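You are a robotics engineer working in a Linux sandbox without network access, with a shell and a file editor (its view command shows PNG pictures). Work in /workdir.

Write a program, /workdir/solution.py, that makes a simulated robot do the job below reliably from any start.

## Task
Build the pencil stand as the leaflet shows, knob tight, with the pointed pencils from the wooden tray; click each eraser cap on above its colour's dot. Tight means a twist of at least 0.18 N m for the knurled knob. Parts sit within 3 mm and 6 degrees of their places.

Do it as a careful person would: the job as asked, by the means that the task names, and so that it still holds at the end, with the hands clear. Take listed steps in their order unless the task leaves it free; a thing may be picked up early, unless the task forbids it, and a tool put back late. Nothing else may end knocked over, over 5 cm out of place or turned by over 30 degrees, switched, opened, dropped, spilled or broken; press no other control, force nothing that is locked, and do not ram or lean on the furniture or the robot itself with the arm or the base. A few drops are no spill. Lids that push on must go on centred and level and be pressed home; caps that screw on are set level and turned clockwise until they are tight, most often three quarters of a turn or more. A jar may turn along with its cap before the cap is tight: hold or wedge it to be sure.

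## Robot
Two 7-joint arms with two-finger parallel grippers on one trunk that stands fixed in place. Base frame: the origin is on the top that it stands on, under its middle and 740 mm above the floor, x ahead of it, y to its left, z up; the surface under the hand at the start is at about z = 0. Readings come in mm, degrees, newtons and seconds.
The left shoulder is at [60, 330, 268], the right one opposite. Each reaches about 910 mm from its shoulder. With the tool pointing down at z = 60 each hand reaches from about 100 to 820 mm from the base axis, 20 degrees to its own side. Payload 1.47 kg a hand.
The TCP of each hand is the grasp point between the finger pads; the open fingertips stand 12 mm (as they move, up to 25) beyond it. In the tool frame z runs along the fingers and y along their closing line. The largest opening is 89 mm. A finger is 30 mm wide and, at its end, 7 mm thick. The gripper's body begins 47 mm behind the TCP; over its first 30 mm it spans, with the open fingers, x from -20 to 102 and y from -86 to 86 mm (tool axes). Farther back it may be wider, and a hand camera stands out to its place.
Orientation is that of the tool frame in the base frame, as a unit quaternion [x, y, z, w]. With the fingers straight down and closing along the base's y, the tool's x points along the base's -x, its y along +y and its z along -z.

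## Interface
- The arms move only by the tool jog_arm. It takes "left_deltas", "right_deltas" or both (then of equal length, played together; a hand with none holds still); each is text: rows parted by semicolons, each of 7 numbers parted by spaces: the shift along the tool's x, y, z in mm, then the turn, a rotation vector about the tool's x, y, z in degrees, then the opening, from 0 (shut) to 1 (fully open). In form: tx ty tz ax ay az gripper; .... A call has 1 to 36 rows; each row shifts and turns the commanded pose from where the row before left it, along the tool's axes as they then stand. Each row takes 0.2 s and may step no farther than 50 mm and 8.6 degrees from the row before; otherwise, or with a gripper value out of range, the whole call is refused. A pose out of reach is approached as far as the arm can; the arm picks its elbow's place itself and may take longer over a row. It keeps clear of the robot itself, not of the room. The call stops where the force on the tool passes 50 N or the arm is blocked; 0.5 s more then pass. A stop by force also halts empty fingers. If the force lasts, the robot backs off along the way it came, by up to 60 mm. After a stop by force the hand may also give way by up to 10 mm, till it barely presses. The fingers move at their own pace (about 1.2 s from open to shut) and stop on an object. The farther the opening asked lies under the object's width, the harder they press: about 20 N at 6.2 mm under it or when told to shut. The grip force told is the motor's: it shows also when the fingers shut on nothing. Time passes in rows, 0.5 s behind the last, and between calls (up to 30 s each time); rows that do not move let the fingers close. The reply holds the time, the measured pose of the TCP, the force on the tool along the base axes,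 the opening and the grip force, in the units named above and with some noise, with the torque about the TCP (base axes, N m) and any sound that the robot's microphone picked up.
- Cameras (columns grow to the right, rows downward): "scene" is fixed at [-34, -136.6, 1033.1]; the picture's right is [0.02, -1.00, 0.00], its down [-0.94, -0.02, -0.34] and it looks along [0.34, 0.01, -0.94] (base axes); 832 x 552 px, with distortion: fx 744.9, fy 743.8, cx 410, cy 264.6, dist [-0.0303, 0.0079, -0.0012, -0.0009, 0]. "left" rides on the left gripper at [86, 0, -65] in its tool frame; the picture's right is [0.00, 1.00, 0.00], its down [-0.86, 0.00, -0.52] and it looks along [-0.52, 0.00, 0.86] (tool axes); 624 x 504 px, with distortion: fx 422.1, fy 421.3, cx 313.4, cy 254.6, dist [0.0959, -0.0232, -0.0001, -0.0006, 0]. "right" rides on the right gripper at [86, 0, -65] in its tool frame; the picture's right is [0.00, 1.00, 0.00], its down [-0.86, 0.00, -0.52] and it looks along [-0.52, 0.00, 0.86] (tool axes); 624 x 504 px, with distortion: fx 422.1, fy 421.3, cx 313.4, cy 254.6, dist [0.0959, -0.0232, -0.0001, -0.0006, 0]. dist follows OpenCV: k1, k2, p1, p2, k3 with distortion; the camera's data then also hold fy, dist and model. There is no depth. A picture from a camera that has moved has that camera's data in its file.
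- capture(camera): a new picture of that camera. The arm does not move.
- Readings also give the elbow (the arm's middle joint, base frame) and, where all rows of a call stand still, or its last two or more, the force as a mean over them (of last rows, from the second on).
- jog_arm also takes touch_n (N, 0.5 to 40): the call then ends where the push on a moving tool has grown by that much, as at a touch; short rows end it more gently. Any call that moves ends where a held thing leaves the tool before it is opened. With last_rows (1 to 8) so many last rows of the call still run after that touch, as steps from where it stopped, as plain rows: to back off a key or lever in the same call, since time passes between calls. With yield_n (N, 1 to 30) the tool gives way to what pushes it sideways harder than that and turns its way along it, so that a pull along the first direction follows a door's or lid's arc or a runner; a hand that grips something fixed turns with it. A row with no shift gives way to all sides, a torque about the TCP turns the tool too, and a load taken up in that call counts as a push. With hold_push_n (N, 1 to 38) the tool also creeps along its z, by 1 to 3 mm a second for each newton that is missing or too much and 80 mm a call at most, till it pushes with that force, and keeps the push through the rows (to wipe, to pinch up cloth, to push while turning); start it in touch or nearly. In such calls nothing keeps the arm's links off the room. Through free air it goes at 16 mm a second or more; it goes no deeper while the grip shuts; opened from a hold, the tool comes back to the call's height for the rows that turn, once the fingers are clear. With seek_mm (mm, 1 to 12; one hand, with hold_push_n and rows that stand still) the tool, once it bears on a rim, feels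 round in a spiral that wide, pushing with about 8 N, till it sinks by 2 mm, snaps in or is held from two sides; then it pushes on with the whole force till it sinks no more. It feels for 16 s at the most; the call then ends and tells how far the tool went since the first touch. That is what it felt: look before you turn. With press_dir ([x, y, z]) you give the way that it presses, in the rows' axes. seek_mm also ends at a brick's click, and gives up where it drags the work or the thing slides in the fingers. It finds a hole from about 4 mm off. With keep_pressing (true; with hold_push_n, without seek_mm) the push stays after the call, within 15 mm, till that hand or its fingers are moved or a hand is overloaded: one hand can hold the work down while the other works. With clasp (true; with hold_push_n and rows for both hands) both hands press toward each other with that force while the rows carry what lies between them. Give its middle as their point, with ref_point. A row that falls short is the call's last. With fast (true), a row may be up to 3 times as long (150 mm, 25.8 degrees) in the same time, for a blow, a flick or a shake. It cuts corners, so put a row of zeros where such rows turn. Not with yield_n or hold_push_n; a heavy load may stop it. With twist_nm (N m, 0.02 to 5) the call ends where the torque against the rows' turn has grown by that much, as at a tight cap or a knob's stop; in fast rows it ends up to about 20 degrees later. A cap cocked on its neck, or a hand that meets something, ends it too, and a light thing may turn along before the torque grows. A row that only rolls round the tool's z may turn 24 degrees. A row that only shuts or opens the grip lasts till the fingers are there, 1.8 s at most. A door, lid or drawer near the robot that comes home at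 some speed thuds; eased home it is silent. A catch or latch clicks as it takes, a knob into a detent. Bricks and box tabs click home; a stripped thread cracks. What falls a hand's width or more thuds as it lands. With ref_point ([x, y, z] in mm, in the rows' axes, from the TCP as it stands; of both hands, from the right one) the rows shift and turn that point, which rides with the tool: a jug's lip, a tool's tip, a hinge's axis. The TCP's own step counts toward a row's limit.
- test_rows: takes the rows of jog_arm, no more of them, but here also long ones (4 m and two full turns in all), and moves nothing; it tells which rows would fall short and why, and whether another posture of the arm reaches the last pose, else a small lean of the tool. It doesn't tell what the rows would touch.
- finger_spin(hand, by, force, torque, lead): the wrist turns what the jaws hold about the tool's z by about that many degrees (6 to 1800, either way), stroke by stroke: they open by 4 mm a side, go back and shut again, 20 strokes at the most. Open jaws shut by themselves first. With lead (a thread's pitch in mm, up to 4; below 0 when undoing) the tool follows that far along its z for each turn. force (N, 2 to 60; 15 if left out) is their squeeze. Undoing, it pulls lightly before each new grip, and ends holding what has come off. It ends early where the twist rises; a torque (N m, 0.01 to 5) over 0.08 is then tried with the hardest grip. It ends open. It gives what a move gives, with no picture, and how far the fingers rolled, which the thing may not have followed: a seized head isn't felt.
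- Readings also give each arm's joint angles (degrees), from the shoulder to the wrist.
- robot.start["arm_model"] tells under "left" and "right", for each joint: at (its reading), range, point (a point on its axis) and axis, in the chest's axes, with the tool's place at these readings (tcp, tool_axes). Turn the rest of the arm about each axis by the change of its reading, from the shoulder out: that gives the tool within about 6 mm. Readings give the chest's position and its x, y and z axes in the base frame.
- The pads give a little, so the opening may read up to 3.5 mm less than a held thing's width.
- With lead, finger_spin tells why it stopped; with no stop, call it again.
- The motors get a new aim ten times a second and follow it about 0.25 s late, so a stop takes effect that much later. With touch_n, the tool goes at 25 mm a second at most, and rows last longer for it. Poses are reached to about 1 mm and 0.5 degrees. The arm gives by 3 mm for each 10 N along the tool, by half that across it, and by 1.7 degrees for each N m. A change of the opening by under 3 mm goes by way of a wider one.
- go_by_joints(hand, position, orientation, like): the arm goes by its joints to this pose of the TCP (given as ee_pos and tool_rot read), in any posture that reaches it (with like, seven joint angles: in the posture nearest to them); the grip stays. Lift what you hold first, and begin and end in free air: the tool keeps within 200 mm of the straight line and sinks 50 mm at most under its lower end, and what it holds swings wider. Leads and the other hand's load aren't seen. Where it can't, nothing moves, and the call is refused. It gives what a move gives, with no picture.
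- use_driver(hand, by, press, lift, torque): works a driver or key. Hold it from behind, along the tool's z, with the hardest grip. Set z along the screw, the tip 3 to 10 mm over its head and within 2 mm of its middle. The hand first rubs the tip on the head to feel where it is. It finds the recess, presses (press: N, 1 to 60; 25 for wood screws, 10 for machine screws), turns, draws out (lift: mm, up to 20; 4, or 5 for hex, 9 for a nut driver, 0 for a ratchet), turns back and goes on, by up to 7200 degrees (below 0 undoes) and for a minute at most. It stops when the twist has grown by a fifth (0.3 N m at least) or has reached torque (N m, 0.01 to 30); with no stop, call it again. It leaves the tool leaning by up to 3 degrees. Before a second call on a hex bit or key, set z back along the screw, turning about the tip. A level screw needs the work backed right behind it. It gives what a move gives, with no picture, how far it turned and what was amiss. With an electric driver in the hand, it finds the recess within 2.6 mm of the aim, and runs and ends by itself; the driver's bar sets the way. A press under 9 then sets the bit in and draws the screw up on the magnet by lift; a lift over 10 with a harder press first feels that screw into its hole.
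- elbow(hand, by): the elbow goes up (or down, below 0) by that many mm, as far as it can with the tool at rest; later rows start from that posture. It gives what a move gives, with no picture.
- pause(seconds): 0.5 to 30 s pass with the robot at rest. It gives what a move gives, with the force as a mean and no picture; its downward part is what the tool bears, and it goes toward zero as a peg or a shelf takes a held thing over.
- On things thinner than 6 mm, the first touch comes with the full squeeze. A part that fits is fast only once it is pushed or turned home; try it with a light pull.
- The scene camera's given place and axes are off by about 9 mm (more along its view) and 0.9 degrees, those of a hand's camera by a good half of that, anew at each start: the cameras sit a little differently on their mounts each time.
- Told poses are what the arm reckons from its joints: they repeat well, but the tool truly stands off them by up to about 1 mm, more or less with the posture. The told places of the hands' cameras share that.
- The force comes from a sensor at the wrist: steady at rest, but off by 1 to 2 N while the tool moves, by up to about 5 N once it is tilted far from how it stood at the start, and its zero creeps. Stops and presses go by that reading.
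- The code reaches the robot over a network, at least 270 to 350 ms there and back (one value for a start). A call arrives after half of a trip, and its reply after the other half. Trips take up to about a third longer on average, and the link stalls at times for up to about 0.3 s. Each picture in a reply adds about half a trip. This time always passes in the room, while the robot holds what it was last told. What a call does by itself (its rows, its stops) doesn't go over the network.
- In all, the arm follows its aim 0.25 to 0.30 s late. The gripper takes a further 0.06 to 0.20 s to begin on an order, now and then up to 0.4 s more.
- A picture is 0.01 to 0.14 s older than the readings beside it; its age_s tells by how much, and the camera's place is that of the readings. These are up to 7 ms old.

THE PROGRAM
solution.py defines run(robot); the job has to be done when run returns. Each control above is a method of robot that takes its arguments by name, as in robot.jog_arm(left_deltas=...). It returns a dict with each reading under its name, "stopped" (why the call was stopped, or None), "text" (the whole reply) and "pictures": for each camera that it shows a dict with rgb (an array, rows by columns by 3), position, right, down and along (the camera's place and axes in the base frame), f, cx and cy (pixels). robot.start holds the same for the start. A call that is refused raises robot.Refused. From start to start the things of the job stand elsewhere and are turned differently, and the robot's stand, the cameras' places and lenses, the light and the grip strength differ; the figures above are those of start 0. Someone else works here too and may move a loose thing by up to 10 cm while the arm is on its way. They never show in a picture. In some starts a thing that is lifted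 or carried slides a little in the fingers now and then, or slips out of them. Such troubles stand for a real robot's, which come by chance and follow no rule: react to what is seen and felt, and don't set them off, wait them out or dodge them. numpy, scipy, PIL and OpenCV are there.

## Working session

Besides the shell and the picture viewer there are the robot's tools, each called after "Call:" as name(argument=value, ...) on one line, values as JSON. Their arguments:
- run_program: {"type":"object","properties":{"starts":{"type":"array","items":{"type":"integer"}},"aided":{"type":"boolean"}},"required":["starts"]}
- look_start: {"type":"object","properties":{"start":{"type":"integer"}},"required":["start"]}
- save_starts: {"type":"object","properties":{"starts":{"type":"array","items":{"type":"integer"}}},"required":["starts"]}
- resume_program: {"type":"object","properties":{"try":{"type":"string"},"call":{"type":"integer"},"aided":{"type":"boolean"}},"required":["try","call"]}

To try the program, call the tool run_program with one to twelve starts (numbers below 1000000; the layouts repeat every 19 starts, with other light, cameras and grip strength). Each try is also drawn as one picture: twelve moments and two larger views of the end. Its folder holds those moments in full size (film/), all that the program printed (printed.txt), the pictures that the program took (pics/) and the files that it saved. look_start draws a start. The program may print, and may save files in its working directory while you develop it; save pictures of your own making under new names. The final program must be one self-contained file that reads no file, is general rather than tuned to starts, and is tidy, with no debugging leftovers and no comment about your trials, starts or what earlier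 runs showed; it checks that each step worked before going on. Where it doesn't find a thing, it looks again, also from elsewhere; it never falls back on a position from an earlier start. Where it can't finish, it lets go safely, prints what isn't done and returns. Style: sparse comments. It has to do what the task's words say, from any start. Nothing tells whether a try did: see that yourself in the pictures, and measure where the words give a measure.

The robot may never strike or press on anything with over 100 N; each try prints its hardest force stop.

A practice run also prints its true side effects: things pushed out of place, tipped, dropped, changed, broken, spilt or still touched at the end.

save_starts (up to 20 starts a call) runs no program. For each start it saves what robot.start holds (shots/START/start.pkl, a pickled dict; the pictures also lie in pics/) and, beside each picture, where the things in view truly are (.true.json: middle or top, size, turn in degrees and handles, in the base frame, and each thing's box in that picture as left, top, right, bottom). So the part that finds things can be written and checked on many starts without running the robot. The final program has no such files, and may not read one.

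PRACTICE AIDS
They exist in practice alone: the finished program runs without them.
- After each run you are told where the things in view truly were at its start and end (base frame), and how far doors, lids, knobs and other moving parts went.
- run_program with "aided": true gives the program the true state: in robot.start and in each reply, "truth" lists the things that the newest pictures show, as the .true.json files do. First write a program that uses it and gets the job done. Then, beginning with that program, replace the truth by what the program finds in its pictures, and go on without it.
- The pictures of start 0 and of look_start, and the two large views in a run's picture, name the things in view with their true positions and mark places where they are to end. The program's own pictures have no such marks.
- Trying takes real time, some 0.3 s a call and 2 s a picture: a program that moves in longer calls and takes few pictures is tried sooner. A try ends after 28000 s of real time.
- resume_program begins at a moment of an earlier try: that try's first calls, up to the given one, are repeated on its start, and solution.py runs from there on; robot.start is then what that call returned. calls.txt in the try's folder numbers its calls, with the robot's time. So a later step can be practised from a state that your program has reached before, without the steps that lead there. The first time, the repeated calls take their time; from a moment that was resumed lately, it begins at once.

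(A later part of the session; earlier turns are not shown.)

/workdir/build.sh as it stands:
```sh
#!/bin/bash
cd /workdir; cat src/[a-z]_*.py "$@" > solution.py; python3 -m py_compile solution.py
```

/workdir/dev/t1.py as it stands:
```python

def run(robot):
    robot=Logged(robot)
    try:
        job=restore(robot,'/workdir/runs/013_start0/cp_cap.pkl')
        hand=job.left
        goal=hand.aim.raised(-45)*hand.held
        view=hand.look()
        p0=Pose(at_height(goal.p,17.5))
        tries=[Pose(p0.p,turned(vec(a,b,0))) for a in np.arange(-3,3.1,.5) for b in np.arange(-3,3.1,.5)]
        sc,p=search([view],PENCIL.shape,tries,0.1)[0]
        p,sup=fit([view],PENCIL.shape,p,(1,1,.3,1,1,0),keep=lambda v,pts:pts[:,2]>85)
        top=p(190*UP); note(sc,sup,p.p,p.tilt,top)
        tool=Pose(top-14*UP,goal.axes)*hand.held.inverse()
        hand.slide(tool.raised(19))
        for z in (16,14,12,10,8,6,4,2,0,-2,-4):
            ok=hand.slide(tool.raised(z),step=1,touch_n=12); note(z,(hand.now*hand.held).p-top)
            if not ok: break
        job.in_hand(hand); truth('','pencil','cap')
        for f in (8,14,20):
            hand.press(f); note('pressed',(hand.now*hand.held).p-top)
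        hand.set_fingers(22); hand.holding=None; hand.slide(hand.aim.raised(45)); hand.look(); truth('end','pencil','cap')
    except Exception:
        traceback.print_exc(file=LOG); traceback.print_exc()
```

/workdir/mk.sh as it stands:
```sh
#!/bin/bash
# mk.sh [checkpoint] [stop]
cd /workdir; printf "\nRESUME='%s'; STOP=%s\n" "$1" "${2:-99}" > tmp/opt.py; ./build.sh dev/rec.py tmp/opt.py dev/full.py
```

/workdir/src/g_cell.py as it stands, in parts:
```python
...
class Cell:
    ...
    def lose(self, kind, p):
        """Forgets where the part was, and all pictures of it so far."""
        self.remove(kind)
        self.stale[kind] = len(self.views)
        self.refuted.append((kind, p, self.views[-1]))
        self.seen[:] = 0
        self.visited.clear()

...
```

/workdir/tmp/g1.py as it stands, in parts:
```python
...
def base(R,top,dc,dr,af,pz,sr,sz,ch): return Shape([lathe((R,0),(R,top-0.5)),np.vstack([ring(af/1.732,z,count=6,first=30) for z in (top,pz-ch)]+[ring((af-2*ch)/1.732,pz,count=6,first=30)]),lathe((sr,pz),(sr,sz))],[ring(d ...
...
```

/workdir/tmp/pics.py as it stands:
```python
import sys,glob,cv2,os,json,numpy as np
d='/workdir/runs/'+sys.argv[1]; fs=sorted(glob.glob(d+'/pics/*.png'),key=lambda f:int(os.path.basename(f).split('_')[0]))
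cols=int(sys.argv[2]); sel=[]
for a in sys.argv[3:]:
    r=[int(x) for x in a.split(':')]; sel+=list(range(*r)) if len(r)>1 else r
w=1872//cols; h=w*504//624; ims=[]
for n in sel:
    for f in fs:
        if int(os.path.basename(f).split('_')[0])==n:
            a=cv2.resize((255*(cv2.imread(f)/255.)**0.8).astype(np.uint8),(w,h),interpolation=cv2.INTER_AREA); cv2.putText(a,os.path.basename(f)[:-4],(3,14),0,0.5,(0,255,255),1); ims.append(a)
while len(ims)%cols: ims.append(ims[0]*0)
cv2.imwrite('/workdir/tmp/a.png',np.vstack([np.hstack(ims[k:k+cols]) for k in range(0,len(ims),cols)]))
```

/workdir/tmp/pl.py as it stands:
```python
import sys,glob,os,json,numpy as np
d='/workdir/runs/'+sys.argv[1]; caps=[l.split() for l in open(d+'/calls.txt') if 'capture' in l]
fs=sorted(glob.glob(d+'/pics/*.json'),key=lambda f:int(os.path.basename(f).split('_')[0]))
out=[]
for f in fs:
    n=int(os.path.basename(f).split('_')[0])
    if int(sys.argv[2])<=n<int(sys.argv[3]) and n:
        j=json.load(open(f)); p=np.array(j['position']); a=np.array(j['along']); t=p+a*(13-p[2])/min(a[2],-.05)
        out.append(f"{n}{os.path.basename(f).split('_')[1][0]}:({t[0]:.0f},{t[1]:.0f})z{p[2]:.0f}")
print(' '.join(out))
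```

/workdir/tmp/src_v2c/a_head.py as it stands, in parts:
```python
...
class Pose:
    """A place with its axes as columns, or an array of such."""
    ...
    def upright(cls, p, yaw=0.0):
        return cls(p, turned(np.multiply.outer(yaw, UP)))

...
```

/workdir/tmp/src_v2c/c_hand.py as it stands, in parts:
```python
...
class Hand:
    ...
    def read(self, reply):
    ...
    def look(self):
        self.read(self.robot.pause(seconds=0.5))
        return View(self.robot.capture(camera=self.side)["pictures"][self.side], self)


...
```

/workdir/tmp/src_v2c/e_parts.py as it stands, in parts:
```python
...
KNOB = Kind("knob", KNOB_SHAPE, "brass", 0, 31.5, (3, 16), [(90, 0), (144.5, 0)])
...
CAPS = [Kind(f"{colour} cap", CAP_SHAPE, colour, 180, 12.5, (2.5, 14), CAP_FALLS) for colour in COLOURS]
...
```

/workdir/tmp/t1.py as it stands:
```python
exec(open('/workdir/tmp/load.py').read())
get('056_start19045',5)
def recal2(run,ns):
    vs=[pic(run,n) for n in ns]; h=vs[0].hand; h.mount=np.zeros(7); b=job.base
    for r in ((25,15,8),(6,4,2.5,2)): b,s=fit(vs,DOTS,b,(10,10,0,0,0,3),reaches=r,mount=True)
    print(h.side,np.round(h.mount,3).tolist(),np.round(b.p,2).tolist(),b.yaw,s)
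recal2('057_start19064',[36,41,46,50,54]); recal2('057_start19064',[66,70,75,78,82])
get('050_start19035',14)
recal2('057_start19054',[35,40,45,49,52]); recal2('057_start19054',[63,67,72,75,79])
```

```bash
cd /workdir && ./mk.sh "" 99 && OMP_NUM_THREADS=1 python3 tmp/t1.py; sed -n 140,281p src/d_view.py
```

```text
right [-4.563, -0.938, 1.585, -0.744, -0.187, -0.346, 1.283] [321.16, -294.15, 0.0] 90.0428487435714 0.8819875776397516
left [-1.109, 1.132, -4.762, 0.192, 0.34, 0.183, -0.991] [319.5, -294.46, 0.0] 89.80430910317865 0.8625
right [1.066, -7.082, 14.059, -0.15, 0.56, 0.241, 0.187] [320.83, -194.53, 0.0] 90.10887222515804 0.85
left [2.167, -1.899, -14.865, 0.227, 0.479, -0.111, 0.305] [319.92, -194.24, 0.0] 90.04265289793456 0.8571428571428571

def crosses_box(eye, ends, middle, half):
    way = ends - eye
    way = np.where(np.abs(way) < 1e-9, 1e-9, way)
    a, b = (middle - half - eye) / way, (middle + half - eye) / way
    enter, leave = np.minimum(a, b).max(-1), np.maximum(a, b).min(-1)
    return (enter < leave) & (enter < 1) & (leave > 0)


def ring(radius, z, centre=(0, 0), count=32, first=0.0):
    return vec(centre[0], centre[1], z) + radius * towards(first + np.arange(count) * 360 / count)


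def lathe(*profile):
    return np.vstack([ring(radius, z) for radius, z in profile])


def block(x, y, bottom, top):
    return np.array([(i * x, j * y, z) for z in (bottom, top) for i, j in ((1, 1), (-1, 1), (-1, -1), (1, -1))], float)


def inside(polygon, pixels, margin=0.0):
    edges = np.roll(polygon, -1, 0) - polygon
    normals = unit(np.c_[edges[:, 1], -edges[:, 0]])
    return (((pixels[:, None] - polygon) * normals).sum(2) < margin).all(1)


class Shape:
    """Convex solids, seen by their outline, and closed lines on faces that look upward or, at height 0, downward."""

    def __init__(self, solids=(), lines=()):
        pieces = [*solids, *lines]
        self.vertices = np.vstack(pieces)
        groups = np.split(np.arange(len(self.vertices)), np.cumsum([len(piece) for piece in pieces])[:-1])
        self.solids, self.lines = groups[:len(solids)], groups[len(solids):]

    def hulls(self, pixels):
        return [group[cv2.convexHull(pixels[group].astype(np.float32), returnPoints=False)[:, 0]] for group in self.solids]

    def marks(self, view, pose):
        """Points on the visible edges, as two vertices and a share, with their normals in the picture."""
        pixels = view.project(pose(self.vertices))
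        hulls = self.hulls(pixels)
        eye = pose.inverse()(view.camera()[0])
        heights = [self.vertices[line[0], 2] for line in self.lines]
        lines = [line for line, z in zip(self.lines, heights) if (eye[2] - z if z else -eye[2]) > 10]
        found = []
        for loop in hulls + lines:
            after = np.roll(loop, -1)
            edges = pixels[after] - pixels[loop]
            ends = np.cumsum(np.linalg.norm(edges, axis=1))
            spots = (np.arange(0, 1, 1 / np.clip(ends[-1] // 3, 12, 110)) + 0.003) % 1 * ends[-1]
            k = np.searchsorted(ends, spots)
            share = 1 - (ends[k] - spots) / (np.linalg.norm(edges[k], axis=1) + 1e-9)
            mark = np.c_[loop[k], after[k], share, unit(np.c_[edges[k, 1], -edges[k, 0]])]
            if any(loop is hull for hull in hulls):
                spots = pixels[loop[k]] + edges[k] * share[:, None]
                covered = [inside(pixels[hull], spots, 0.3) for hull in hulls if hull is not loop]
                mark = mark[~np.any(covered, 0)] if covered else mark
            found.append(mark)
        marks = np.vstack(found) if found else np.zeros((0, 5))
        return marks[view.shows(pose(self.points(marks)))]

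    def cover(self, view, pose, inset):
        """The pixels within the outline, kept that far from it; a negative inset gives those just outside."""
        pixels = view.project(pose(self.vertices))
        corner, pad = np.floor(pixels.min(0)) - 20, int(round(abs(inset) * view.scale(pose.p)))
        canvas = np.zeros((np.clip(np.ptp(pixels, axis=0), 0, 1500) + 42).astype(int)[::-1], np.uint8)
        for hull in self.hulls(pixels):
            cv2.fillConvexPoly(canvas, np.round(pixels[hull] - corner).astype(np.int32), 1)
        kernel = cv2.getStructuringElement(cv2.MORPH_ELLIPSE, (2 * pad + 1,) * 2)
        if inset < 0:
            near = cv2.dilate(canvas, kernel)
            canvas = cv2.dilate(near, kernel) - near
        else:
            canvas = cv2.erode(canvas, kernel)
        spots = np.argwhere(canvas)[:, ::-1] + corner
        return spots[((spots >= 0) & (spots < view.size)).all(1)]

    def points(self, marks):
        first, second = self.vertices[marks[:, 0].astype(int)], self.vertices[marks[:, 1].astype(int)]
        return first + (second - first) * marks[:, 2:3]


def fit(views, shape, pose, spread, reaches=(4, 2.5, 2), frame=np.eye(3), mount=False):
    """Moves the pose till the shape's edges lie on those of the pictures.

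    The spread tells how far it may be off along and about the frame's axes, 0 for not at all. With mount, the
    camera's seat is fitted too. Gives the pose and the least share of edges that any picture confirms.
    """
    free = np.flatnonzero(spread)
    spread = np.r_[np.array(spread, float)[free], MOUNT_SPREAD if mount else ()]
    x = np.r_[np.zeros(len(free)), views[0].hand.mount if mount else ()]

    def placed(x):
        if mount:
            views[0].hand.mount = x[len(free):].copy()
        return pose.nudged((np.bincount(free, x[:len(free)], 6).reshape(2, 3) @ frame.T).ravel())

    def misses(x):
        now = placed(x)
        return [((view.project(now(points)) - pixels) * normals).sum(1) for view, points, pixels, normals, _ in seen]

    def residuals(x):
        miss = np.concatenate(misses(x))
        return np.r_[np.sign(miss) * np.sqrt(np.log1p((miss / (0.22 * reach)) ** 2)), x / spread]

    for reach in reaches:
        now, seen = placed(x), []
        for view in views:
            marks = shape.marks(view, now)
            if len(marks) >= 8:
                points, normals = shape.points(marks), marks[:, 3:]
                pixels = view.project(now(points))
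                offsets, strength = view.edges(pixels, normals, reach)
                good = strength > 7
                seen.append((view, points[good], (pixels + normals * offsets[:, None])[good], normals[good], len(marks)))
        if not seen:
            return pose, 0.0
        x = least_squares(residuals, x, max_nfev=25, xtol=1e-4, ftol=1e-5).x
    return placed(x), min((np.abs(miss) < 1.0).sum() / entry[-1] for miss, entry in zip(misses(x), seen))


def search(views, shape, poses, radius):
    """Tries the poses at every level shift within the radius; gives the score and the place of each, best first."""
    step = 2.0 / max(view.scale(poses[0].p) for view in views)
    shifts = grid(*[np.arange(-radius, radius + step, step)] * 2).T
    found = []
    for pose in poses:
        scores = []
        for view in views:
            marks = shape.marks(view, pose)
            if len(marks) >= 8:
                points = pose(shape.points(marks))
                pixels = view.project(points)
                slopes = np.stack([view.project(points + way) - pixels for way in np.eye(3)[:2]])
                grain = view.at(view.grain(), pixels + np.tensordot(shifts, slopes, 1))
                scores.append((grain @ (marks[:, 3] - 1j * marks[:, 4]) ** 2).real / len(marks))
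        if scores:
            score = np.mean(scores, 0)
            found.append((score.max(), Pose(pose.p + np.r_[shifts[score.argmax()], 0], pose.axes)))
    return sorted(found, key=lambda entry: -entry[0])
```

```bash
cd /workdir && cat > dev/hack.py <<'EOF'

_restore=restore
def restore(robot,path):
    job=_restore(robot,path)
    for h in job.hands:
        h.read(robot.start); h.aim=h.now; h.opening=h.gap; h.parked=False; h.setbacks=[]; h.holding=None
        m,p,yaw=HACK_CAL[h.side]; h.mount=np.array(m); h.base=Pose.upright(np.array(p,float),yaw)
    job.views=[]; job.stale={}; job.refuted=[]; job.taken=[]
    job.views.append(job.right.look())
    k=HACK_KIND()
    job.lose(k,job.places[k].p if k in job.places else job.base.p); job.traces[k]=np.array(HACK_TRACE,float)
    return job
EOF
cat > tmp/opt.py <<'EOF'

RESUME='/workdir/runs/056_start19045/cp_5.pkl'; STOP=8
HACK_KIND=lambda:KNOB; HACK_TRACE=(320,-290,0)
HACK_CAL=dict(right=([-4.563, -0.938, 1.585, -0.744, -0.187, -0.346, 1.283],[321.16, -294.15, 0.0],90.04),left=([-1.109, 1.132, -4.762, 0.192, 0.34, 0.183, -0.991],[319.5, -294.46, 0.0],89.8))
EOF
./build.sh dev/rec.py tmp/opt.py dev/hack.py dev/full.py
```

```text
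(no output)
```

Call:
resume_program(try="057_start19064", call=290)

```text
start 19064: the program ran to its end; ended at 950 s after 135 calls; force stops 0; side effects: none; picture: runs/059_start19064/film.png
truly, at the start (base frame, mm): socket disc middle [123.0, -194.0, 14.0], turned 87.0 degrees; brass spacer middle [408.0, -491.0, 13.0], turned -102.0 degrees; guide disc middle [286.0, 0.0, 13.0], turned 6.0 degrees; top collar middle [202.0, -344.0, 10.0], turned 104.0 degrees; pointed pencil middle [177.0, -449.0, 35.0], turned -166.0 degrees; pointed pencil middle [187.0, -479.0, 35.0], turned 14.0 degrees; pointed pencil middle [202.0, -542.0, 35.0], turned -166.0 degrees; pointed pencil middle [208.0, -573.0, 35.0], turned -166.0 degrees; pointed pencil middle [226.0, -635.0, 34.0], turned 14.0 degrees; pointed pencil middle [229.0, -667.0, 35.0], turned -166.0 degrees; knurled knob middle [396.0, 52.0, 13.0], turned 33.0 degrees; small sign middle [473.0, 146.0, 20.0], turned 148.0 degrees; eraser cap middle [504.0, -408.0, 13.0], turned -84.0 degrees; eraser cap middle [332.0, -186.0, 13.0], turned -162.0 degrees; eraser cap middle [261.0, -144.0, 13.0], turned 177.0 degrees; eraser cap middle [143.0, -25.0, 13.0], turned 94.0 degrees
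truly, at the end (base frame, mm): socket disc middle [320.0, -295.0, 28.0], turned -150.0 degrees; guide disc middle [320.0, -295.0, 81.0], turned -30.0 degrees; top collar middle [320.0, -295.0, 104.0], turned 119.0 degrees; pointed pencil middle [177.0, -449.0, 35.0], turned -166.0 degrees; pointed pencil middle [187.0, -479.0, 35.0], turned 14.0 degrees; pointed pencil middle [202.0, -542.0, 35.0], turned -166.0 degrees; pointed pencil middle [208.0, -573.0, 35.0], turned -166.0 degrees; pointed pencil middle [226.0, -635.0, 34.0], turned 14.0 degrees; pointed pencil middle [229.0, -667.0, 35.0], turned -166.0 degrees; knurled knob middle [320.0, -295.0, 126.0], turned -81.0 degrees; small sign middle [320.0, -295.0, 150.0], turned -90.0 degrees; eraser cap middle [504.0, -408.0, 13.0], turned -84.0 degrees; eraser cap middle [332.0, -186.0, 13.0], turned -162.0 degrees; eraser cap middle [261.0, -144.0, 13.0], turned 177.0 degrees; eraser cap middle [143.0, -25.0, 13.0], turned 94.0 degrees; eraser cap middle [406.0, -85.0, 13.0], turned -60.0 degrees
undone []
```

```bash
cd /workdir && grep -vE "^[0-9]+ [0-9]+s|view" runs/059_start19064/log.txt | cut -c1-150 | head -90
```

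```text
STEP 5 knob real 1 cpu 1
  # spot knob 0 0.0 None
  # spot knob 3 0.26 (array([ 309.88, -301.84,   15.6 ]), 89.99999999999999)
  # spot knob 3 0.09 (array([184.1 , -13.46,  15.6 ]), 89.99999999999999)
  # spot knob 3 0.12 (array([ 300.45, -285.98,   26.6 ]), 0.0)
  # spot knob 9 0.22 (array([ 307.82, -301.86,   11.92]), 144.50000000000003)
  # spot knob 6 0.69 (array([430.5 , -31.53,  11.92]), 144.50000000000003)
  # sight knob 1 0.77 (array([430.27, -36.15,  22.09]), 144.50000000000003)
  # refined knob [427.06 -29.98  12.58] -59.96 144.5 1.0
  # plan ('right', 'Clearing', 0.8)
  # sight knob 2 0.71 (array([431.14, -36.67,  22.09]), 144.50000000000003)
  # refined knob [427.35 -30.55  13.12] -58.3 144.5 0.99
  # gripped 31.2 31.2 [-0.21  0.04  0.3 ]
  # in hand [ 0.64 -0.26  0.5 ] shift 1.01 support 0.88 30.7
  # PUT DOWN [320.    4.7  15.6] 90.0
  # sight knob 1 0.74 (array([320.94,  16.01,  15.6 ]), 89.99999999999999)
  # refined knob [315.08   5.09  15.21] -118.49 90.0 0.92
  # plan ('left', 'Clearing', 11.7)
  # sight knob 2 0.67 (array([321.65,  16.24,  15.6 ]), 89.99999999999999)
  # refined knob [315.41   5.5   15.85] -119.01 90.0 0.64
  # gripped 32.0 31.2 [0.   0.09 0.06]
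  # in hand [ 1.59  0.06 -2.11] shift 0.4 support 0.65 32.0
  # PUT DOWN [345.    4.7  12.5] 0.0
  # sight knob 1 0.79 (array([350.59,   8.33,   0.  ]), 0.0)
  # refined knob [350.53   8.65  12.71] 0.0 0.0 0.78
  # plan ('left', 'Seat', 0.9)
  # sight knob 2 0.74 (array([350.8 ,   8.92,   0.  ]), 0.0)
  # refined knob [350.65   9.18  13.34] 0.0 0.0 0.82
  # gripped 30.4 31.5 [-0.15  0.02  0.41]
  # in hand [ 0.23 -0.07 -0.5 ] shift 0.26 support 0.7 30.4
  # in hand [ 0.73 -0.05 -0.87] shift 0.3 support 0.67 30.4
  # lowered [0. 0. 0.] [ 0.33 -0.16  8.05] False False
  # check knob [ 0.27 -0.3   1.46] 0.0 support 0.67 colour 0.6
CHECKPOINT 6 273
STEP 6 finding the holes real 281 cpu 24
  # guide [-0.89  0.8  68.78] -0.21 0.79
CHECKPOINT 7 283
STEP 7 sign real 290 cpu 25
  # sight sign 1 0.84 (array([474.34, 146.07,   0.  ]), 0.0)
  # refined sign [473.93 146.23  19.86] 148.52 0.0 0.89
  # plan ('right', 'Seat', 4.0)
  # sight sign 2 0.73 (array([473.1 , 146.28,   0.  ]), 0.0)
  # refined sign [473.62 145.68  20.5 ] 148.66 0.0 0.69
  # gripped 4.8 4.4 [ 0.58  0.62 -0.52]
  # in hand [-1.02 -0.13  0.96] shift 0.34 support 0.96 4.8
  # in hand [ 2.52  1.04 -1.47] shift 1.18 support 0.59 4.8
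  # lowered [0. 0. 0.] [-0.09  0.1   1.2 ] False True
  # check sign [-0.52 -0.51  0.76] -0.73 support 0.89 colour 0.99
CHECKPOINT 8 310
FINISHED real 325 cpu 27 
```

```bash
cd /workdir && python3 - <<'EOF'
import glob,os
d='runs/057_start19054'
caps=[l.split()[0] for l in open(d+'/calls.txt') if 'capture' in l]
fs=sorted(int(os.path.basename(f).split('_')[0]) for f in glob.glob(d+'/pics/*.json') if not os.path.basename(f).startswith('000'))
print([(c,f) for c,f in zip(caps,fs) if 620<int(c)<800])
EOF
python3 tmp/pl.py 057_start19054 740 930
```

```text
[('624', 682), ('630', 689), ('634', 693), ('647', 706), ('649', 708), ('655', 714), ('659', 718), ('671', 731), ('675', 735), ('680', 740), ('686', 746), ('694', 754), ('697', 757), ('700', 760), ('703', 764), ('706', 767), ('709', 770), ('712', 773), ('715', 776), ('718', 779), ('721', 782), ('724', 785), ('727', 788), ('730', 791), ('734', 795), ('737', 798), ('740', 801), ('743', 805), ('746', 808), ('749', 811), ('753', 815), ('758', 820), ('764', 826), ('774', 836), ('777', 839), ('780', 842), ('783', 845), ('786', 848), ('790', 853), ('794', 857), ('797', 860)]
740r:(540,47)z132 746r:(541,47)z130 754r:(498,-115)z423 757r:(501,-16)z139 760r:(500,-32)z330 764r:(499,-32)z329 767r:(501,-32)z330 770r:(481,-25)z444 773r:(500,-16)z139 776r:(501,-32)z329 779r:(500,-33)z329 782r:(501,-32)z330 785r:(481,-23)z444 788r:(498,-10)z451 791r:(419,-69)z451 795r:(385,255)z138 798r:(385,262)z164 801r:(458,-24)z452 805r:(484,30)z423 808r:(419,-17)z423 811r:(381,256)z138 815r:(379,268)z163 820r:(370,269)z148 826r:(369,267)z144 836r:(315,11)z139 839r:(317,4)z164 842r:(273,182)z423 845r:(365,68)z452 848r:(230,188)z452 853r:(360,-427)z422 857r:(280,-147)z452 860r:(457,-25)z452 864r:(206,-451)z451 871l:(480,468)z451 875l:(71,19)z422 878l:(531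,165)z451 885r:(302,-557)z451 888r:(460,-471)z452 891r:(360,-472)z452 894r:(233,-126)z444 902l:(575,163)z450 906l:(240,112)z451 912r:(62,-645)z423 915r:(61,-725)z423 918r:(366,-750)z444 923l:(552,491)z443
```

```bash
cd /workdir && python3 tmp/pics.py 057_start19054 4 731:768
```

```text
(no output)
```

View /workdir/tmp/a.png

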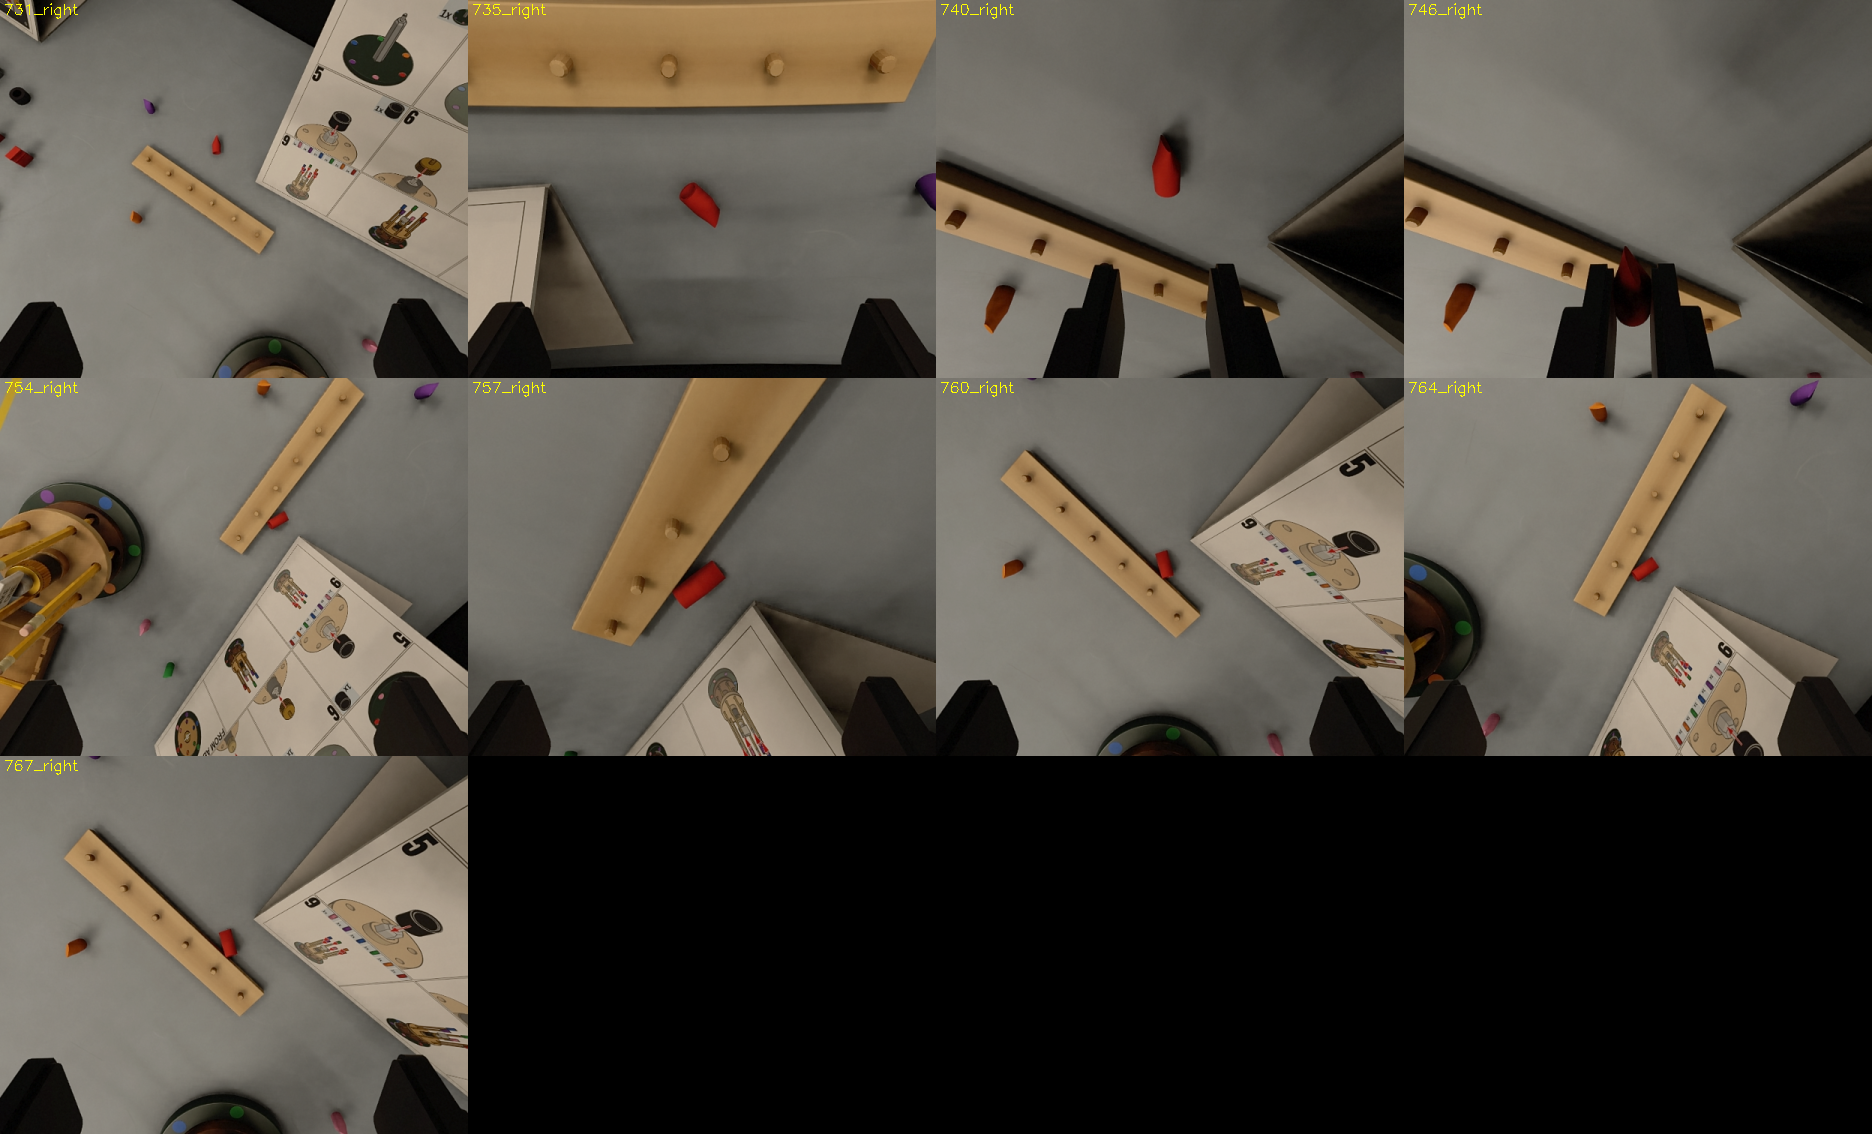

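```bash
cd /workdir && sed -i 's/^    k=HACK_KIND()/    job.spot_board(job.views); log("board",job.board.p,job.board.yaw)\n    k=HACK_KIND()/' dev/hack.py && cat > tmp/opt.py <<'EOF'

RESUME='/workdir/runs/050_start19035/cp_14.pkl'; STOP=16
HACK_KIND=lambda:CAPS[0]; HACK_TRACE=(500,-20,0)
HACK_CAL=dict(right=([1.066, -7.082, 14.059, -0.15, 0.56, 0.241, 0.187],[320.83, -194.53, 0.0],90.1),left=([2.167, -1.899, -14.865, 0.227, 0.479, -0.111, 0.305],[319.92, -194.24, 0.0],90.04))
EOF
./build.sh dev/rec.py tmp/opt.py dev/hack.py dev/full.py
```

```text
(no output)
```

Call:
resume_program(try="057_start19054", call=694)

```text
start 19054: the program ran to its end; ended at 1784 s after 141 calls; force stops 0; side effects: none; picture: runs/060_start19054/film.png
truly, at the start (base frame, mm): socket disc middle [307.0, -42.0, 14.0], turned -90.0 degrees; brass spacer middle [414.0, -54.0, 13.0], turned 155.0 degrees; top collar middle [659.0, 58.0, 10.0], turned 155.0 degrees; pointed pencil middle [282.0, -362.0, 35.0], turned -171.0 degrees; pointed pencil middle [289.0, -394.0, 35.0], turned 9.0 degrees; pointed pencil middle [299.0, -457.0, 35.0], turned -171.0 degrees; pointed pencil middle [303.0, -489.0, 35.0], turned -171.0 degrees; pointed pencil middle [315.0, -551.0, 34.0], turned 9.0 degrees; pointed pencil middle [316.0, -584.0, 35.0], turned -171.0 degrees; knurled knob middle [461.0, 203.0, 13.0], turned -84.0 degrees; small sign middle [339.0, 128.0, 20.0], turned 71.0 degrees; eraser cap middle [551.0, 29.0, 13.0], turned 17.0 degrees; eraser cap middle [399.0, 79.0, 13.0], turned 35.0 degrees; eraser cap middle [513.0, -298.0, 13.0], turned 45.0 degrees; eraser cap middle [543.0, 174.0, 13.0], turned -87.0 degrees; eraser cap middle [445.0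, -254.0, 13.0], turned 95.0 degrees
truly, at the end (base frame, mm): socket disc middle [320.0, -195.0, 28.0], turned -90.0 degrees; guide disc middle [320.0, -195.0, 81.0], turned -90.0 degrees; top collar middle [321.0, -195.0, 104.0], turned -48.0 degrees; pointed pencil middle [357.0, -218.0, 113.0], turned 120.0 degrees; pointed pencil middle [359.0, -172.0, 113.0], turned 134.0 degrees; pointed pencil middle [320.0, -149.0, 113.0], turned -76.0 degrees; pointed pencil middle [281.0, -172.0, 113.0], turned -61.0 degrees; pointed pencil middle [281.0, -217.0, 113.0], turned -151.0 degrees; pointed pencil middle [318.0, -238.0, 113.0], turned 131.0 degrees; knurled knob middle [320.0, -195.0, 126.0], turned -133.0 degrees; small sign middle [320.0, -195.0, 150.0], turned 90.0 degrees; eraser cap middle [316.0, -236.0, 210.0], turned -89.0 degrees; eraser cap middle [357.0, -219.0, 210.0], turned -89.0 degrees; eraser cap middle [513.0, -298.0, 13.0], turned 45.0 degrees; eraser cap middle [161.0, -179.0, 13.0], turned -145.0 degrees; eraser cap middle [543.0, 174.0, 13.0], turned -87.0 degrees
undone []
```

```bash
cd /workdir && grep -vE "^[0-9]+ [0-9]+s|view" runs/060_start19054/log.txt | cut -c1-150 | head -90
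```

```text
board [474.77  24.91   0.  ] 90.25391151262409
STEP 14 red cap real 2 cpu 2
  # top 0.75 0.86 [ -1.44   1.94 184.  ] 20.08 0.46
  # spot red cap 0 0.0 None
  # spot red cap 3 0.68 (array([505.98, -20.27,  13.  ]), 0.0)
  # sight red cap 1 0.73 (array([498.91, -34.64,  10.42]), 109.0)
  # refined red cap [504.64 -23.68   6.47] 152.29 109.0 0.87
  # plan ('left', 'Clearing', 21.3)
  # sight red cap 2 0.69 (array([498.8 , -34.01,  10.42]), 109.0)
  # refined red cap [504.42 -23.02   7.07] 153.84 112.34 0.79
  # gripped 20.8 27.88 [ 0.47 -0.36  5.6 ]
  # DROPPED [512.6 -25.2  86.6] [499.7  -22.62  63.9 ]
  # spot red cap 0 0.0 None
  # spot red cap 3 0.88 (array([502.56, -51.51,   6.3 ]), 89.99999999999999)
  # sight red cap 1 0.54 (array([499.42, -44.75,   6.3 ]), 89.99999999999999)
  # refined red cap [499.19 -57.56   6.48] 0.26 90.0 0.63
  # plan ('left', 'Clearing', 21.1)
  # sight red cap 2 0.48 (array([502.51, -64.23,   6.3 ]), 89.99999999999999)
  # refined red cap [502.16 -51.06   5.25] 176.3 84.9 0.38
  # plan ('left', 'Clearing', 11.2)
  # sight red cap 2 0.47 (array([502.61, -64.37,   6.3 ]), 89.99999999999999)
  # refined red cap [502.31 -51.26   5.54] 176.43 84.89 0.36
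  # gripped 26.9 26.78 [-0.19  0.03 -0.14]
  # in hand [ 2.83 -0.05 -5.46] shift 1.28 support 0.45 26.9
  # PUT DOWN [320.     5.08   7.12] 84.9
  # sight red cap 1 0.64 (array([336.41, -14.03,   6.3 ]), 89.99999999999999)
  # refined red cap [327.49  -4.64   5.95] -132.99 90.0 0.88
  # plan ('right', 'Seat', 13.4)
  # sight red cap 2 0.49 (array([336.2 , -12.81,   6.3 ]), 89.99999999999999)
  # refined red cap [328.84  -3.24   7.79] -121.53 96.34 0.69
  # gripped 12.8 12.8 [-0.39  0.4  -0.07]
  # in hand [ 0.08 -0.06 -1.51] shift 1.37 support 1.0 12.8
  # in hand [-1.93  0.34  0.09] shift 1.24 support 1.0 12.8
  # top 0.74 0.98 [ -3.32   2.5  184.  ] 19.61 0.45
  # in hand [-1.85  0.11  0.04] shift 1.23 support 1.0 12.8
  # lowered [0. 0. 0.] [ 0.47 -0.04  1.14] False True
  # check red cap [1.3  1.48 2.69] -3.17 support 0.95 colour 1.0
CHECKPOINT 15 551
STEP 15 orange cap real 154 cpu 23
  # top 0.71 0.6 [ -1.96  -3.2  184.  ] 21.34 0.61
  # sight orange cap 1 0.87 (array([397.87,  78.03,   0.  ]), 0.0)
  # refined orange cap [398.48  78.75  13.75] 33.77 0.0 1.0
  # plan ('right', 'Seat', 2.0)
  # sight orange cap 2 0.82 (array([398.89,  78.4 ,   0.  ]), 0.0)
  # refined orange cap [398.82  79.07  14.44] 34.11 0.0 1.0
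  # gripped 12.8 12.5 [-0.32 -0.07  0.01]
  # in hand [-0.15 -0.24  0.03] shift 0.28 support 1.0 12.8
  # in hand [ 0.25 -0.22 -0.47] shift 0.3 support 1.0 12.8
  # top 0.68 0.93 [ -2.41  -1.56 184.  ] 20.13 0.5
  # lowered [0. 0. 0.] [0.86 0.32 2.24] False True
  # check orange cap [1.38 0.78 3.42] 1.18 support 0.92 colour 0.8
  # check orange cap [0.62 1.15 2.06] 2.69 support 1.0 colour 0.64
CHECKPOINT 16 583
FINISHED real 199 cpu 25 
```

```bash
cd /workdir && ./final.sh && cp solution.py final_v4.py && mkdir -p tmp/src_v4 && cp src/*.py tmp/src_v4/ && python3 - <<'EOF'
import ast,re,collections
s=open('solution.py').read(); t=ast.parse(s)
names=collections.Counter(re.findall(r'[A-Za-z_]\w*',s))
defs=[n.name for n in ast.walk(t) if isinstance(n,(ast.FunctionDef,ast.ClassDef))]
defs+=[x.id for n in t.body if isinstance(n,ast.Assign) for y in n.targets for x in ast.walk(y) if isinstance(x,ast.Name)]
defs+=[a.asname or a.name for n in t.body if isinstance(n,(ast.Import,ast.ImportFrom)) for a in n.names]
print('unused',[d for d in defs if names[d]<2])
attrs={n.attr for n in ast.walk(t) if isinstance(n,ast.Attribute) and isinstance(n.ctx,ast.Store)}-{n.attr for n in ast.walk(t) if isinstance(n,ast.Attribute) and isinstance(n.ctx,ast.Load)}
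print('attrs never read',attrs)
for f in ast.walk(t):
    if isinstance(f,ast.FunctionDef):
        st={n.id for n in ast.walk(f) if isinstance(n,ast.Name) and isinstance(n.ctx,ast.Store)}|{a.arg for a in f.args.args}
        ld={n.id for n in ast.walk(f) if isinstance(n,ast.Name) and isinstance(n.ctx,ast.Load)}
        if st-ld-{'_','self'}: print(f.name,st-ld-{'_','self'})
print(max(map(len,s.splitlines())))
EOF
grep -n "#" solution.py | grep -v -- "-----"; grep -n "open(\|print(" solution.py; cat src/a_head.py src/b_arm.py
```

```text
1925 solution.py
57a79866e45f23a53af405a6308ec3b3  solution.py
unused ['run', '__call__', '__mul__', '__getitem__']
attrs never read set()
find_leaflet {'score'}
poses {'hand'}
133
356:            # As ways fail, short hops are preferred more and more.
460:# The ranges of hue, saturation and brightness, the last relative to the table's.
1340:            # Across its wedge's edges a cap can also be held higher up, clear of the peg board.
1475:            # What lies upside down is turned over in two goes.
1782:                # The fingers must stay above the collar, or they drag the guide disc round with it.
1853:            # A nearly level look doesn't tell how far off the eraser is.
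1890:            print(f"Trouble: {trouble}.")
1925:    print(f"Not done: {', '.join(undone)}." if undone else "The pencil stand is built.")
"""Builds the pencil stand. Lengths are in mm and angles in degrees, in the base frame."""
from contextlib import suppress
from functools import lru_cache

import cv2
import numpy as np
from scipy.optimize import least_squares
from scipy.sparse.csgraph import dijkstra
from scipy.spatial.transform import Rotation

UP = np.array([0.0, 0.0, 1.0])
FULL_GAP = 88.8
CAMERA_PLACE, CAMERA_PITCH = np.array([86.0, 0.0, -65.0]), 31.2
CAMERA_AXES = Rotation.from_euler("zy", [90, -CAMERA_PITCH], degrees=True).as_matrix()


class Trouble(Exception):
    """A step can't go on as planned."""


class Blocked(Trouble):
    """The arm doesn't get to a pose."""


class Dropped(Trouble):
    """The held part has left the fingers."""


def vec(*values):
    return np.array(values, float)


def unit(v):
    return v / (np.linalg.norm(v, axis=-1, keepdims=True) + 1e-12)


def wrap(angle, period=360.0):
    return (angle + period / 2) % period - period / 2


def towards(angle):
    a = np.radians(angle)
    return np.stack([np.cos(a), np.sin(a), 0 * a], -1)


def bearing(v):
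    return np.degrees(np.arctan2(v[..., 1], v[..., 0]))


def grid(*ranges):
    return np.array(np.meshgrid(*ranges), float).reshape(len(ranges), -1)


def at_height(p, z):
    return vec(p[0], p[1], z)


def turned(rotvec):
    return Rotation.from_rotvec(rotvec, degrees=True).as_matrix()


def rotvec_of(matrix):
    return Rotation.from_matrix(matrix).as_rotvec(degrees=True)


def tool_axes(heading, lean=0.0):
    """The camera stands towards the heading; the fingers lean that way from straight down."""
    heading, lean = np.broadcast_arrays(np.asarray(heading, float), np.radians(lean))
    ahead, sin, cos = towards(heading), np.sin(lean)[..., None], np.cos(lean)[..., None]
    x, z = ahead * cos + UP * sin, ahead * sin - UP * cos
    return np.stack([x, np.cross(z, x), z], -1)


class Pose:
    """A place with its axes as columns, or an array of such."""

    def __init__(self, p, axes=np.eye(3)):
        self.p, self.axes = np.array(p, float), axes

    @classmethod
    def upright(cls, p, yaw=0.0):
        return cls(p, turned(np.multiply.outer(yaw, UP)))

    @property
    def yaw(self):
        return bearing(self.axes[..., 0])

    @property
    def tilt(self):
        return np.degrees(np.arccos(np.clip(self.axes[..., 2, 2], -1, 1)))

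    def __call__(self, points):
        return self.p + points @ self.axes.T

    def __mul__(self, inner):
        return Pose(self.p + (self.axes @ inner.p[..., None])[..., 0], self.axes @ inner.axes)

    def __getitem__(self, k):
        return Pose(np.broadcast_to(self.p, self.axes.shape[:-1])[k], self.axes[k])

    def inverse(self):
        back = np.swapaxes(self.axes, -1, -2)
        return Pose(-(back @ self.p[..., None])[..., 0], back)

    def raised(self, by):
        return Pose(self.p + by * UP, self.axes)

    def nudged(self, delta):
        return Pose(self.p + delta[:3], turned(delta[3:]) @ self.axes)


# ---------------------------------------------------------------- kinematics

class Chain:
    """Forward and inverse kinematics of one arm, on batches of postures."""

    def __init__(self, start, side):
        model = start["arm_model"][side]
        chest, axes = np.array(start["chest position"]), np.array(start["chest axes"])
        self.zero = np.array(model["at"], float)
        self.low, self.high = np.array(model["range"], float).T
        self.points = chest + np.array(model["point"]) @ axes
        self.axes = unit(np.array(model["axis"]) @ axes)
        self.tcp = chest + np.array(model["tcp"]) @ axes
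        self.tool = Rotation.from_matrix((np.array(model["tool_axes"]) @ axes).T).as_matrix()
        self.shoulder = self.points[0]
        self.sense = np.sign(self.axes[0, 2])
        self.skew = np.cross(np.eye(3), self.axes[:, None])

    def forward(self, q):
        """Joint points, joint axes, the TCP and the tool's axes."""
        delta = np.radians(np.atleast_2d(q) - self.zero)[..., None, None]
        rot, shift = np.tile(np.eye(3), (len(delta), 1, 1)), np.zeros((len(delta), 3))
        points, axes = [], []
        for i, k in enumerate(self.skew):
            points.append(rot @ self.points[i] + shift)
            axes.append(rot @ self.axes[i])
            rot = rot @ (np.eye(3) + np.sin(delta[:, i]) * k + (1 - np.cos(delta[:, i])) * (k @ k))
            shift = points[-1] - rot @ self.points[i]
        return np.stack(points, 1), np.stack(axes, 1), rot @ self.tcp + shift, rot @ self.tool

    def seed(self, p, axes):
        wrist = p - 247 * axes[..., 2] - self.shoulder
        azimuth = bearing(wrist)
        heading = bearing(axes[..., 1]) + 90
        q = np.tile(vec(0, -10, 0, 115, 0, 70, 0), (len(p), 1))
        q[:, 0] = self.sense * azimuth
        q[:, 6] = self.sense * wrap(azimuth - heading)
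        return q

    def pose(self, q):
        return Pose(*self.forward(q)[2:])

    def solve(self, poses, seed=None):
        """Elbow-up postures for the poses, and which of them reach."""
        p, axes = poses.p.reshape(-1, 3), poses.axes.reshape(-1, 3, 3)
        count = max(len(p), len(axes))
        p, axes = np.broadcast_to(p, (count, 3)), np.broadcast_to(axes, (count, 3, 3))
        q = self.seed(p, axes) if seed is None else np.array(np.broadcast_to(seed, (count, 7)))
        free = [0, 1, 3, 4, 5, 6]
        for _ in range(30):
            points, joint_axes, tcp, tool = self.forward(q)
            error = np.hstack([(p - tcp) / 300, np.radians(rotvec_of(axes @ tool.transpose(0, 2, 1)))])
            jac = np.concatenate([np.cross(joint_axes, tcp[:, None] - points) / 300, joint_axes], 2)[:, free]
            step = np.linalg.solve(jac @ jac.transpose(0, 2, 1) + 2e-3 * np.eye(6), jac @ error[..., None])[..., 0]
            step = np.degrees(step)
            q[:, free] += step / np.maximum(1, np.abs(step).max(1, keepdims=True) / 20)
            if seed is None:
                q[:, 6] = wrap(q[:, 6])
            if np.abs(step).max() < 0.02:
                break
        return q, np.abs(error).max(1) < 0.004

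    def ease(self, q):
        """How far a posture is from joint limits and singular ones; below 0 it won't do."""
        limits = np.minimum(q - self.low, self.high - q) - vec(8, 8, 8, 3, 8, 8, 6)
        return np.minimum.reduce([limits.min(1), q[:, 3] - 36, q[:, 5] - 10])

    def column(self):
        return np.array([[(*self.shoulder[:2], z, 62) for z in (30, 90, 150, 210)]])

    def bodies(self, q, gap, load=None):
        """Spheres round the links and round the hand with its load, as x, y, z, radius."""
        points, _, tcp, tool = self.forward(q)
        shoulder, elbow, wrist = points[:, 1], points[:, 3], points[:, 5]
        top = tcp - 247 * tool[..., 2]
        links = [shoulder + (elbow - shoulder) * t for t in (0.0, 0.35, 0.7, 1.0)]
        links += [elbow + (wrist - elbow) * t for t in (0.2, 0.4, 0.6, 0.8, 1.0)]
        links += [top, top + 45 * tool[..., 2]]
        radii = vec(70, 68, 66, 66, 62, 70, 76, 76, 72, 52, 48)
        links = np.dstack([np.stack(links, 1), np.tile(radii, (len(tcp), 1))])
        local = hand_spheres(gap) if load is None else np.vstack([hand_spheres(gap), load])
        return links, carried(local, tcp, tool)


def carried(spheres, places, axes):
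    return np.dstack([places[:, None] + spheres[:, :3] @ axes.transpose(0, 2, 1), np.tile(spheres[:, 3], (len(places), 1))])


def fingertip(gap):
    """How far the fingertips stand beyond the TCP."""
    return np.interp(gap, [0, 18, 31, 44, 67, 89], [24.3, 24.8, 24.3, 23, 19, 12])


def hand_spheres(gap):
    end, half = fingertip(gap), gap / 2
    spheres = [(0, 0, -160, 46), (86, 0, -68, 24), (66, 0, -90, 13), (48, 0, -104, 13)]
    for side in (-1, 1):
        spheres += [(3, side * 17, -122, 40), (4, side * 22, -90, 34)]
        spheres += [(x, side * y, -60, 14) for x in (-7, 17) for y in (12, 38)]
        spheres += [(0, side * (half + 24), end - 70, 20), (0, side * (half + 12), end - 46, 13)]
        spheres += [(x, side * (half + y), end - 1, 1) for x in (-14, 14) for y in (1, 6)]
        spheres += [(x, side * (half + 3.5), end - 3.5, 3.5) for x in (-11.5, -4, 4, 11.5)]
        spheres += [(x, side * (half + 5), end - 11, 5) for x in (-10, 0, 10)]
        spheres += [(x, side * (half + 7), end - z, 7) for x in (-8, 8) for z in (20, 32)]
    return np.array(spheres, float)


class Room:
    """What the arms keep clear of: the table, upright cylinders and boxes."""

    def __init__(self):
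        self.cylinders = {}
        self.boxes = {}

    def put(self, name, p, radius, top):
        self.cylinders[name] = vec(p[0], p[1], radius, top)

    def put_box(self, name, pose, half):
        self.boxes[name] = pose, half

    def drop(self, name):
        self.cylinders.pop(name, None)
        self.boxes.pop(name, None)

    def distance(self, spheres, skip=(), floor=None):
        """With floor, the fingers may come right down to the things that are no higher than that."""
        centres, radii = spheres[..., :3], spheres[..., 3]
        gaps = centres[..., 2] if floor is None else np.where(radii > 8, centres[..., 2] - floor, 1e3)
        lowest = -1 if floor is None else floor + 0.5
        for name, (x, y, radius, top) in self.cylinders.items():
            if name not in skip and top > lowest:
                side, above = np.hypot(centres[..., 0] - x, centres[..., 1] - y) - radius, centres[..., 2] - top
                gaps = np.minimum(gaps, outside(np.stack([side, above], -1)))
        for name, (pose, half) in self.boxes.items():
            if name not in skip and pose.p[2] + np.abs(pose.axes[2]) @ half > lowest:
                gaps = np.minimum(gaps, outside(np.abs((centres - pose.p) @ pose.axes) - half))
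        return (gaps - radii).min(-1)


def outside(excess):
    """The signed distance from a body whose faces are exceeded by that much."""
    return np.linalg.norm(np.maximum(excess, 0), axis=-1) + np.minimum(excess.max(-1), 0)


def sphere_gap(a, b):
    return np.min([(np.linalg.norm(a[..., :3] - ball[..., None, :3], axis=-1) - a[..., 3]).min(-1) - ball[..., 3]
                   for ball in np.moveaxis(b, -2, 0)], 0)
```

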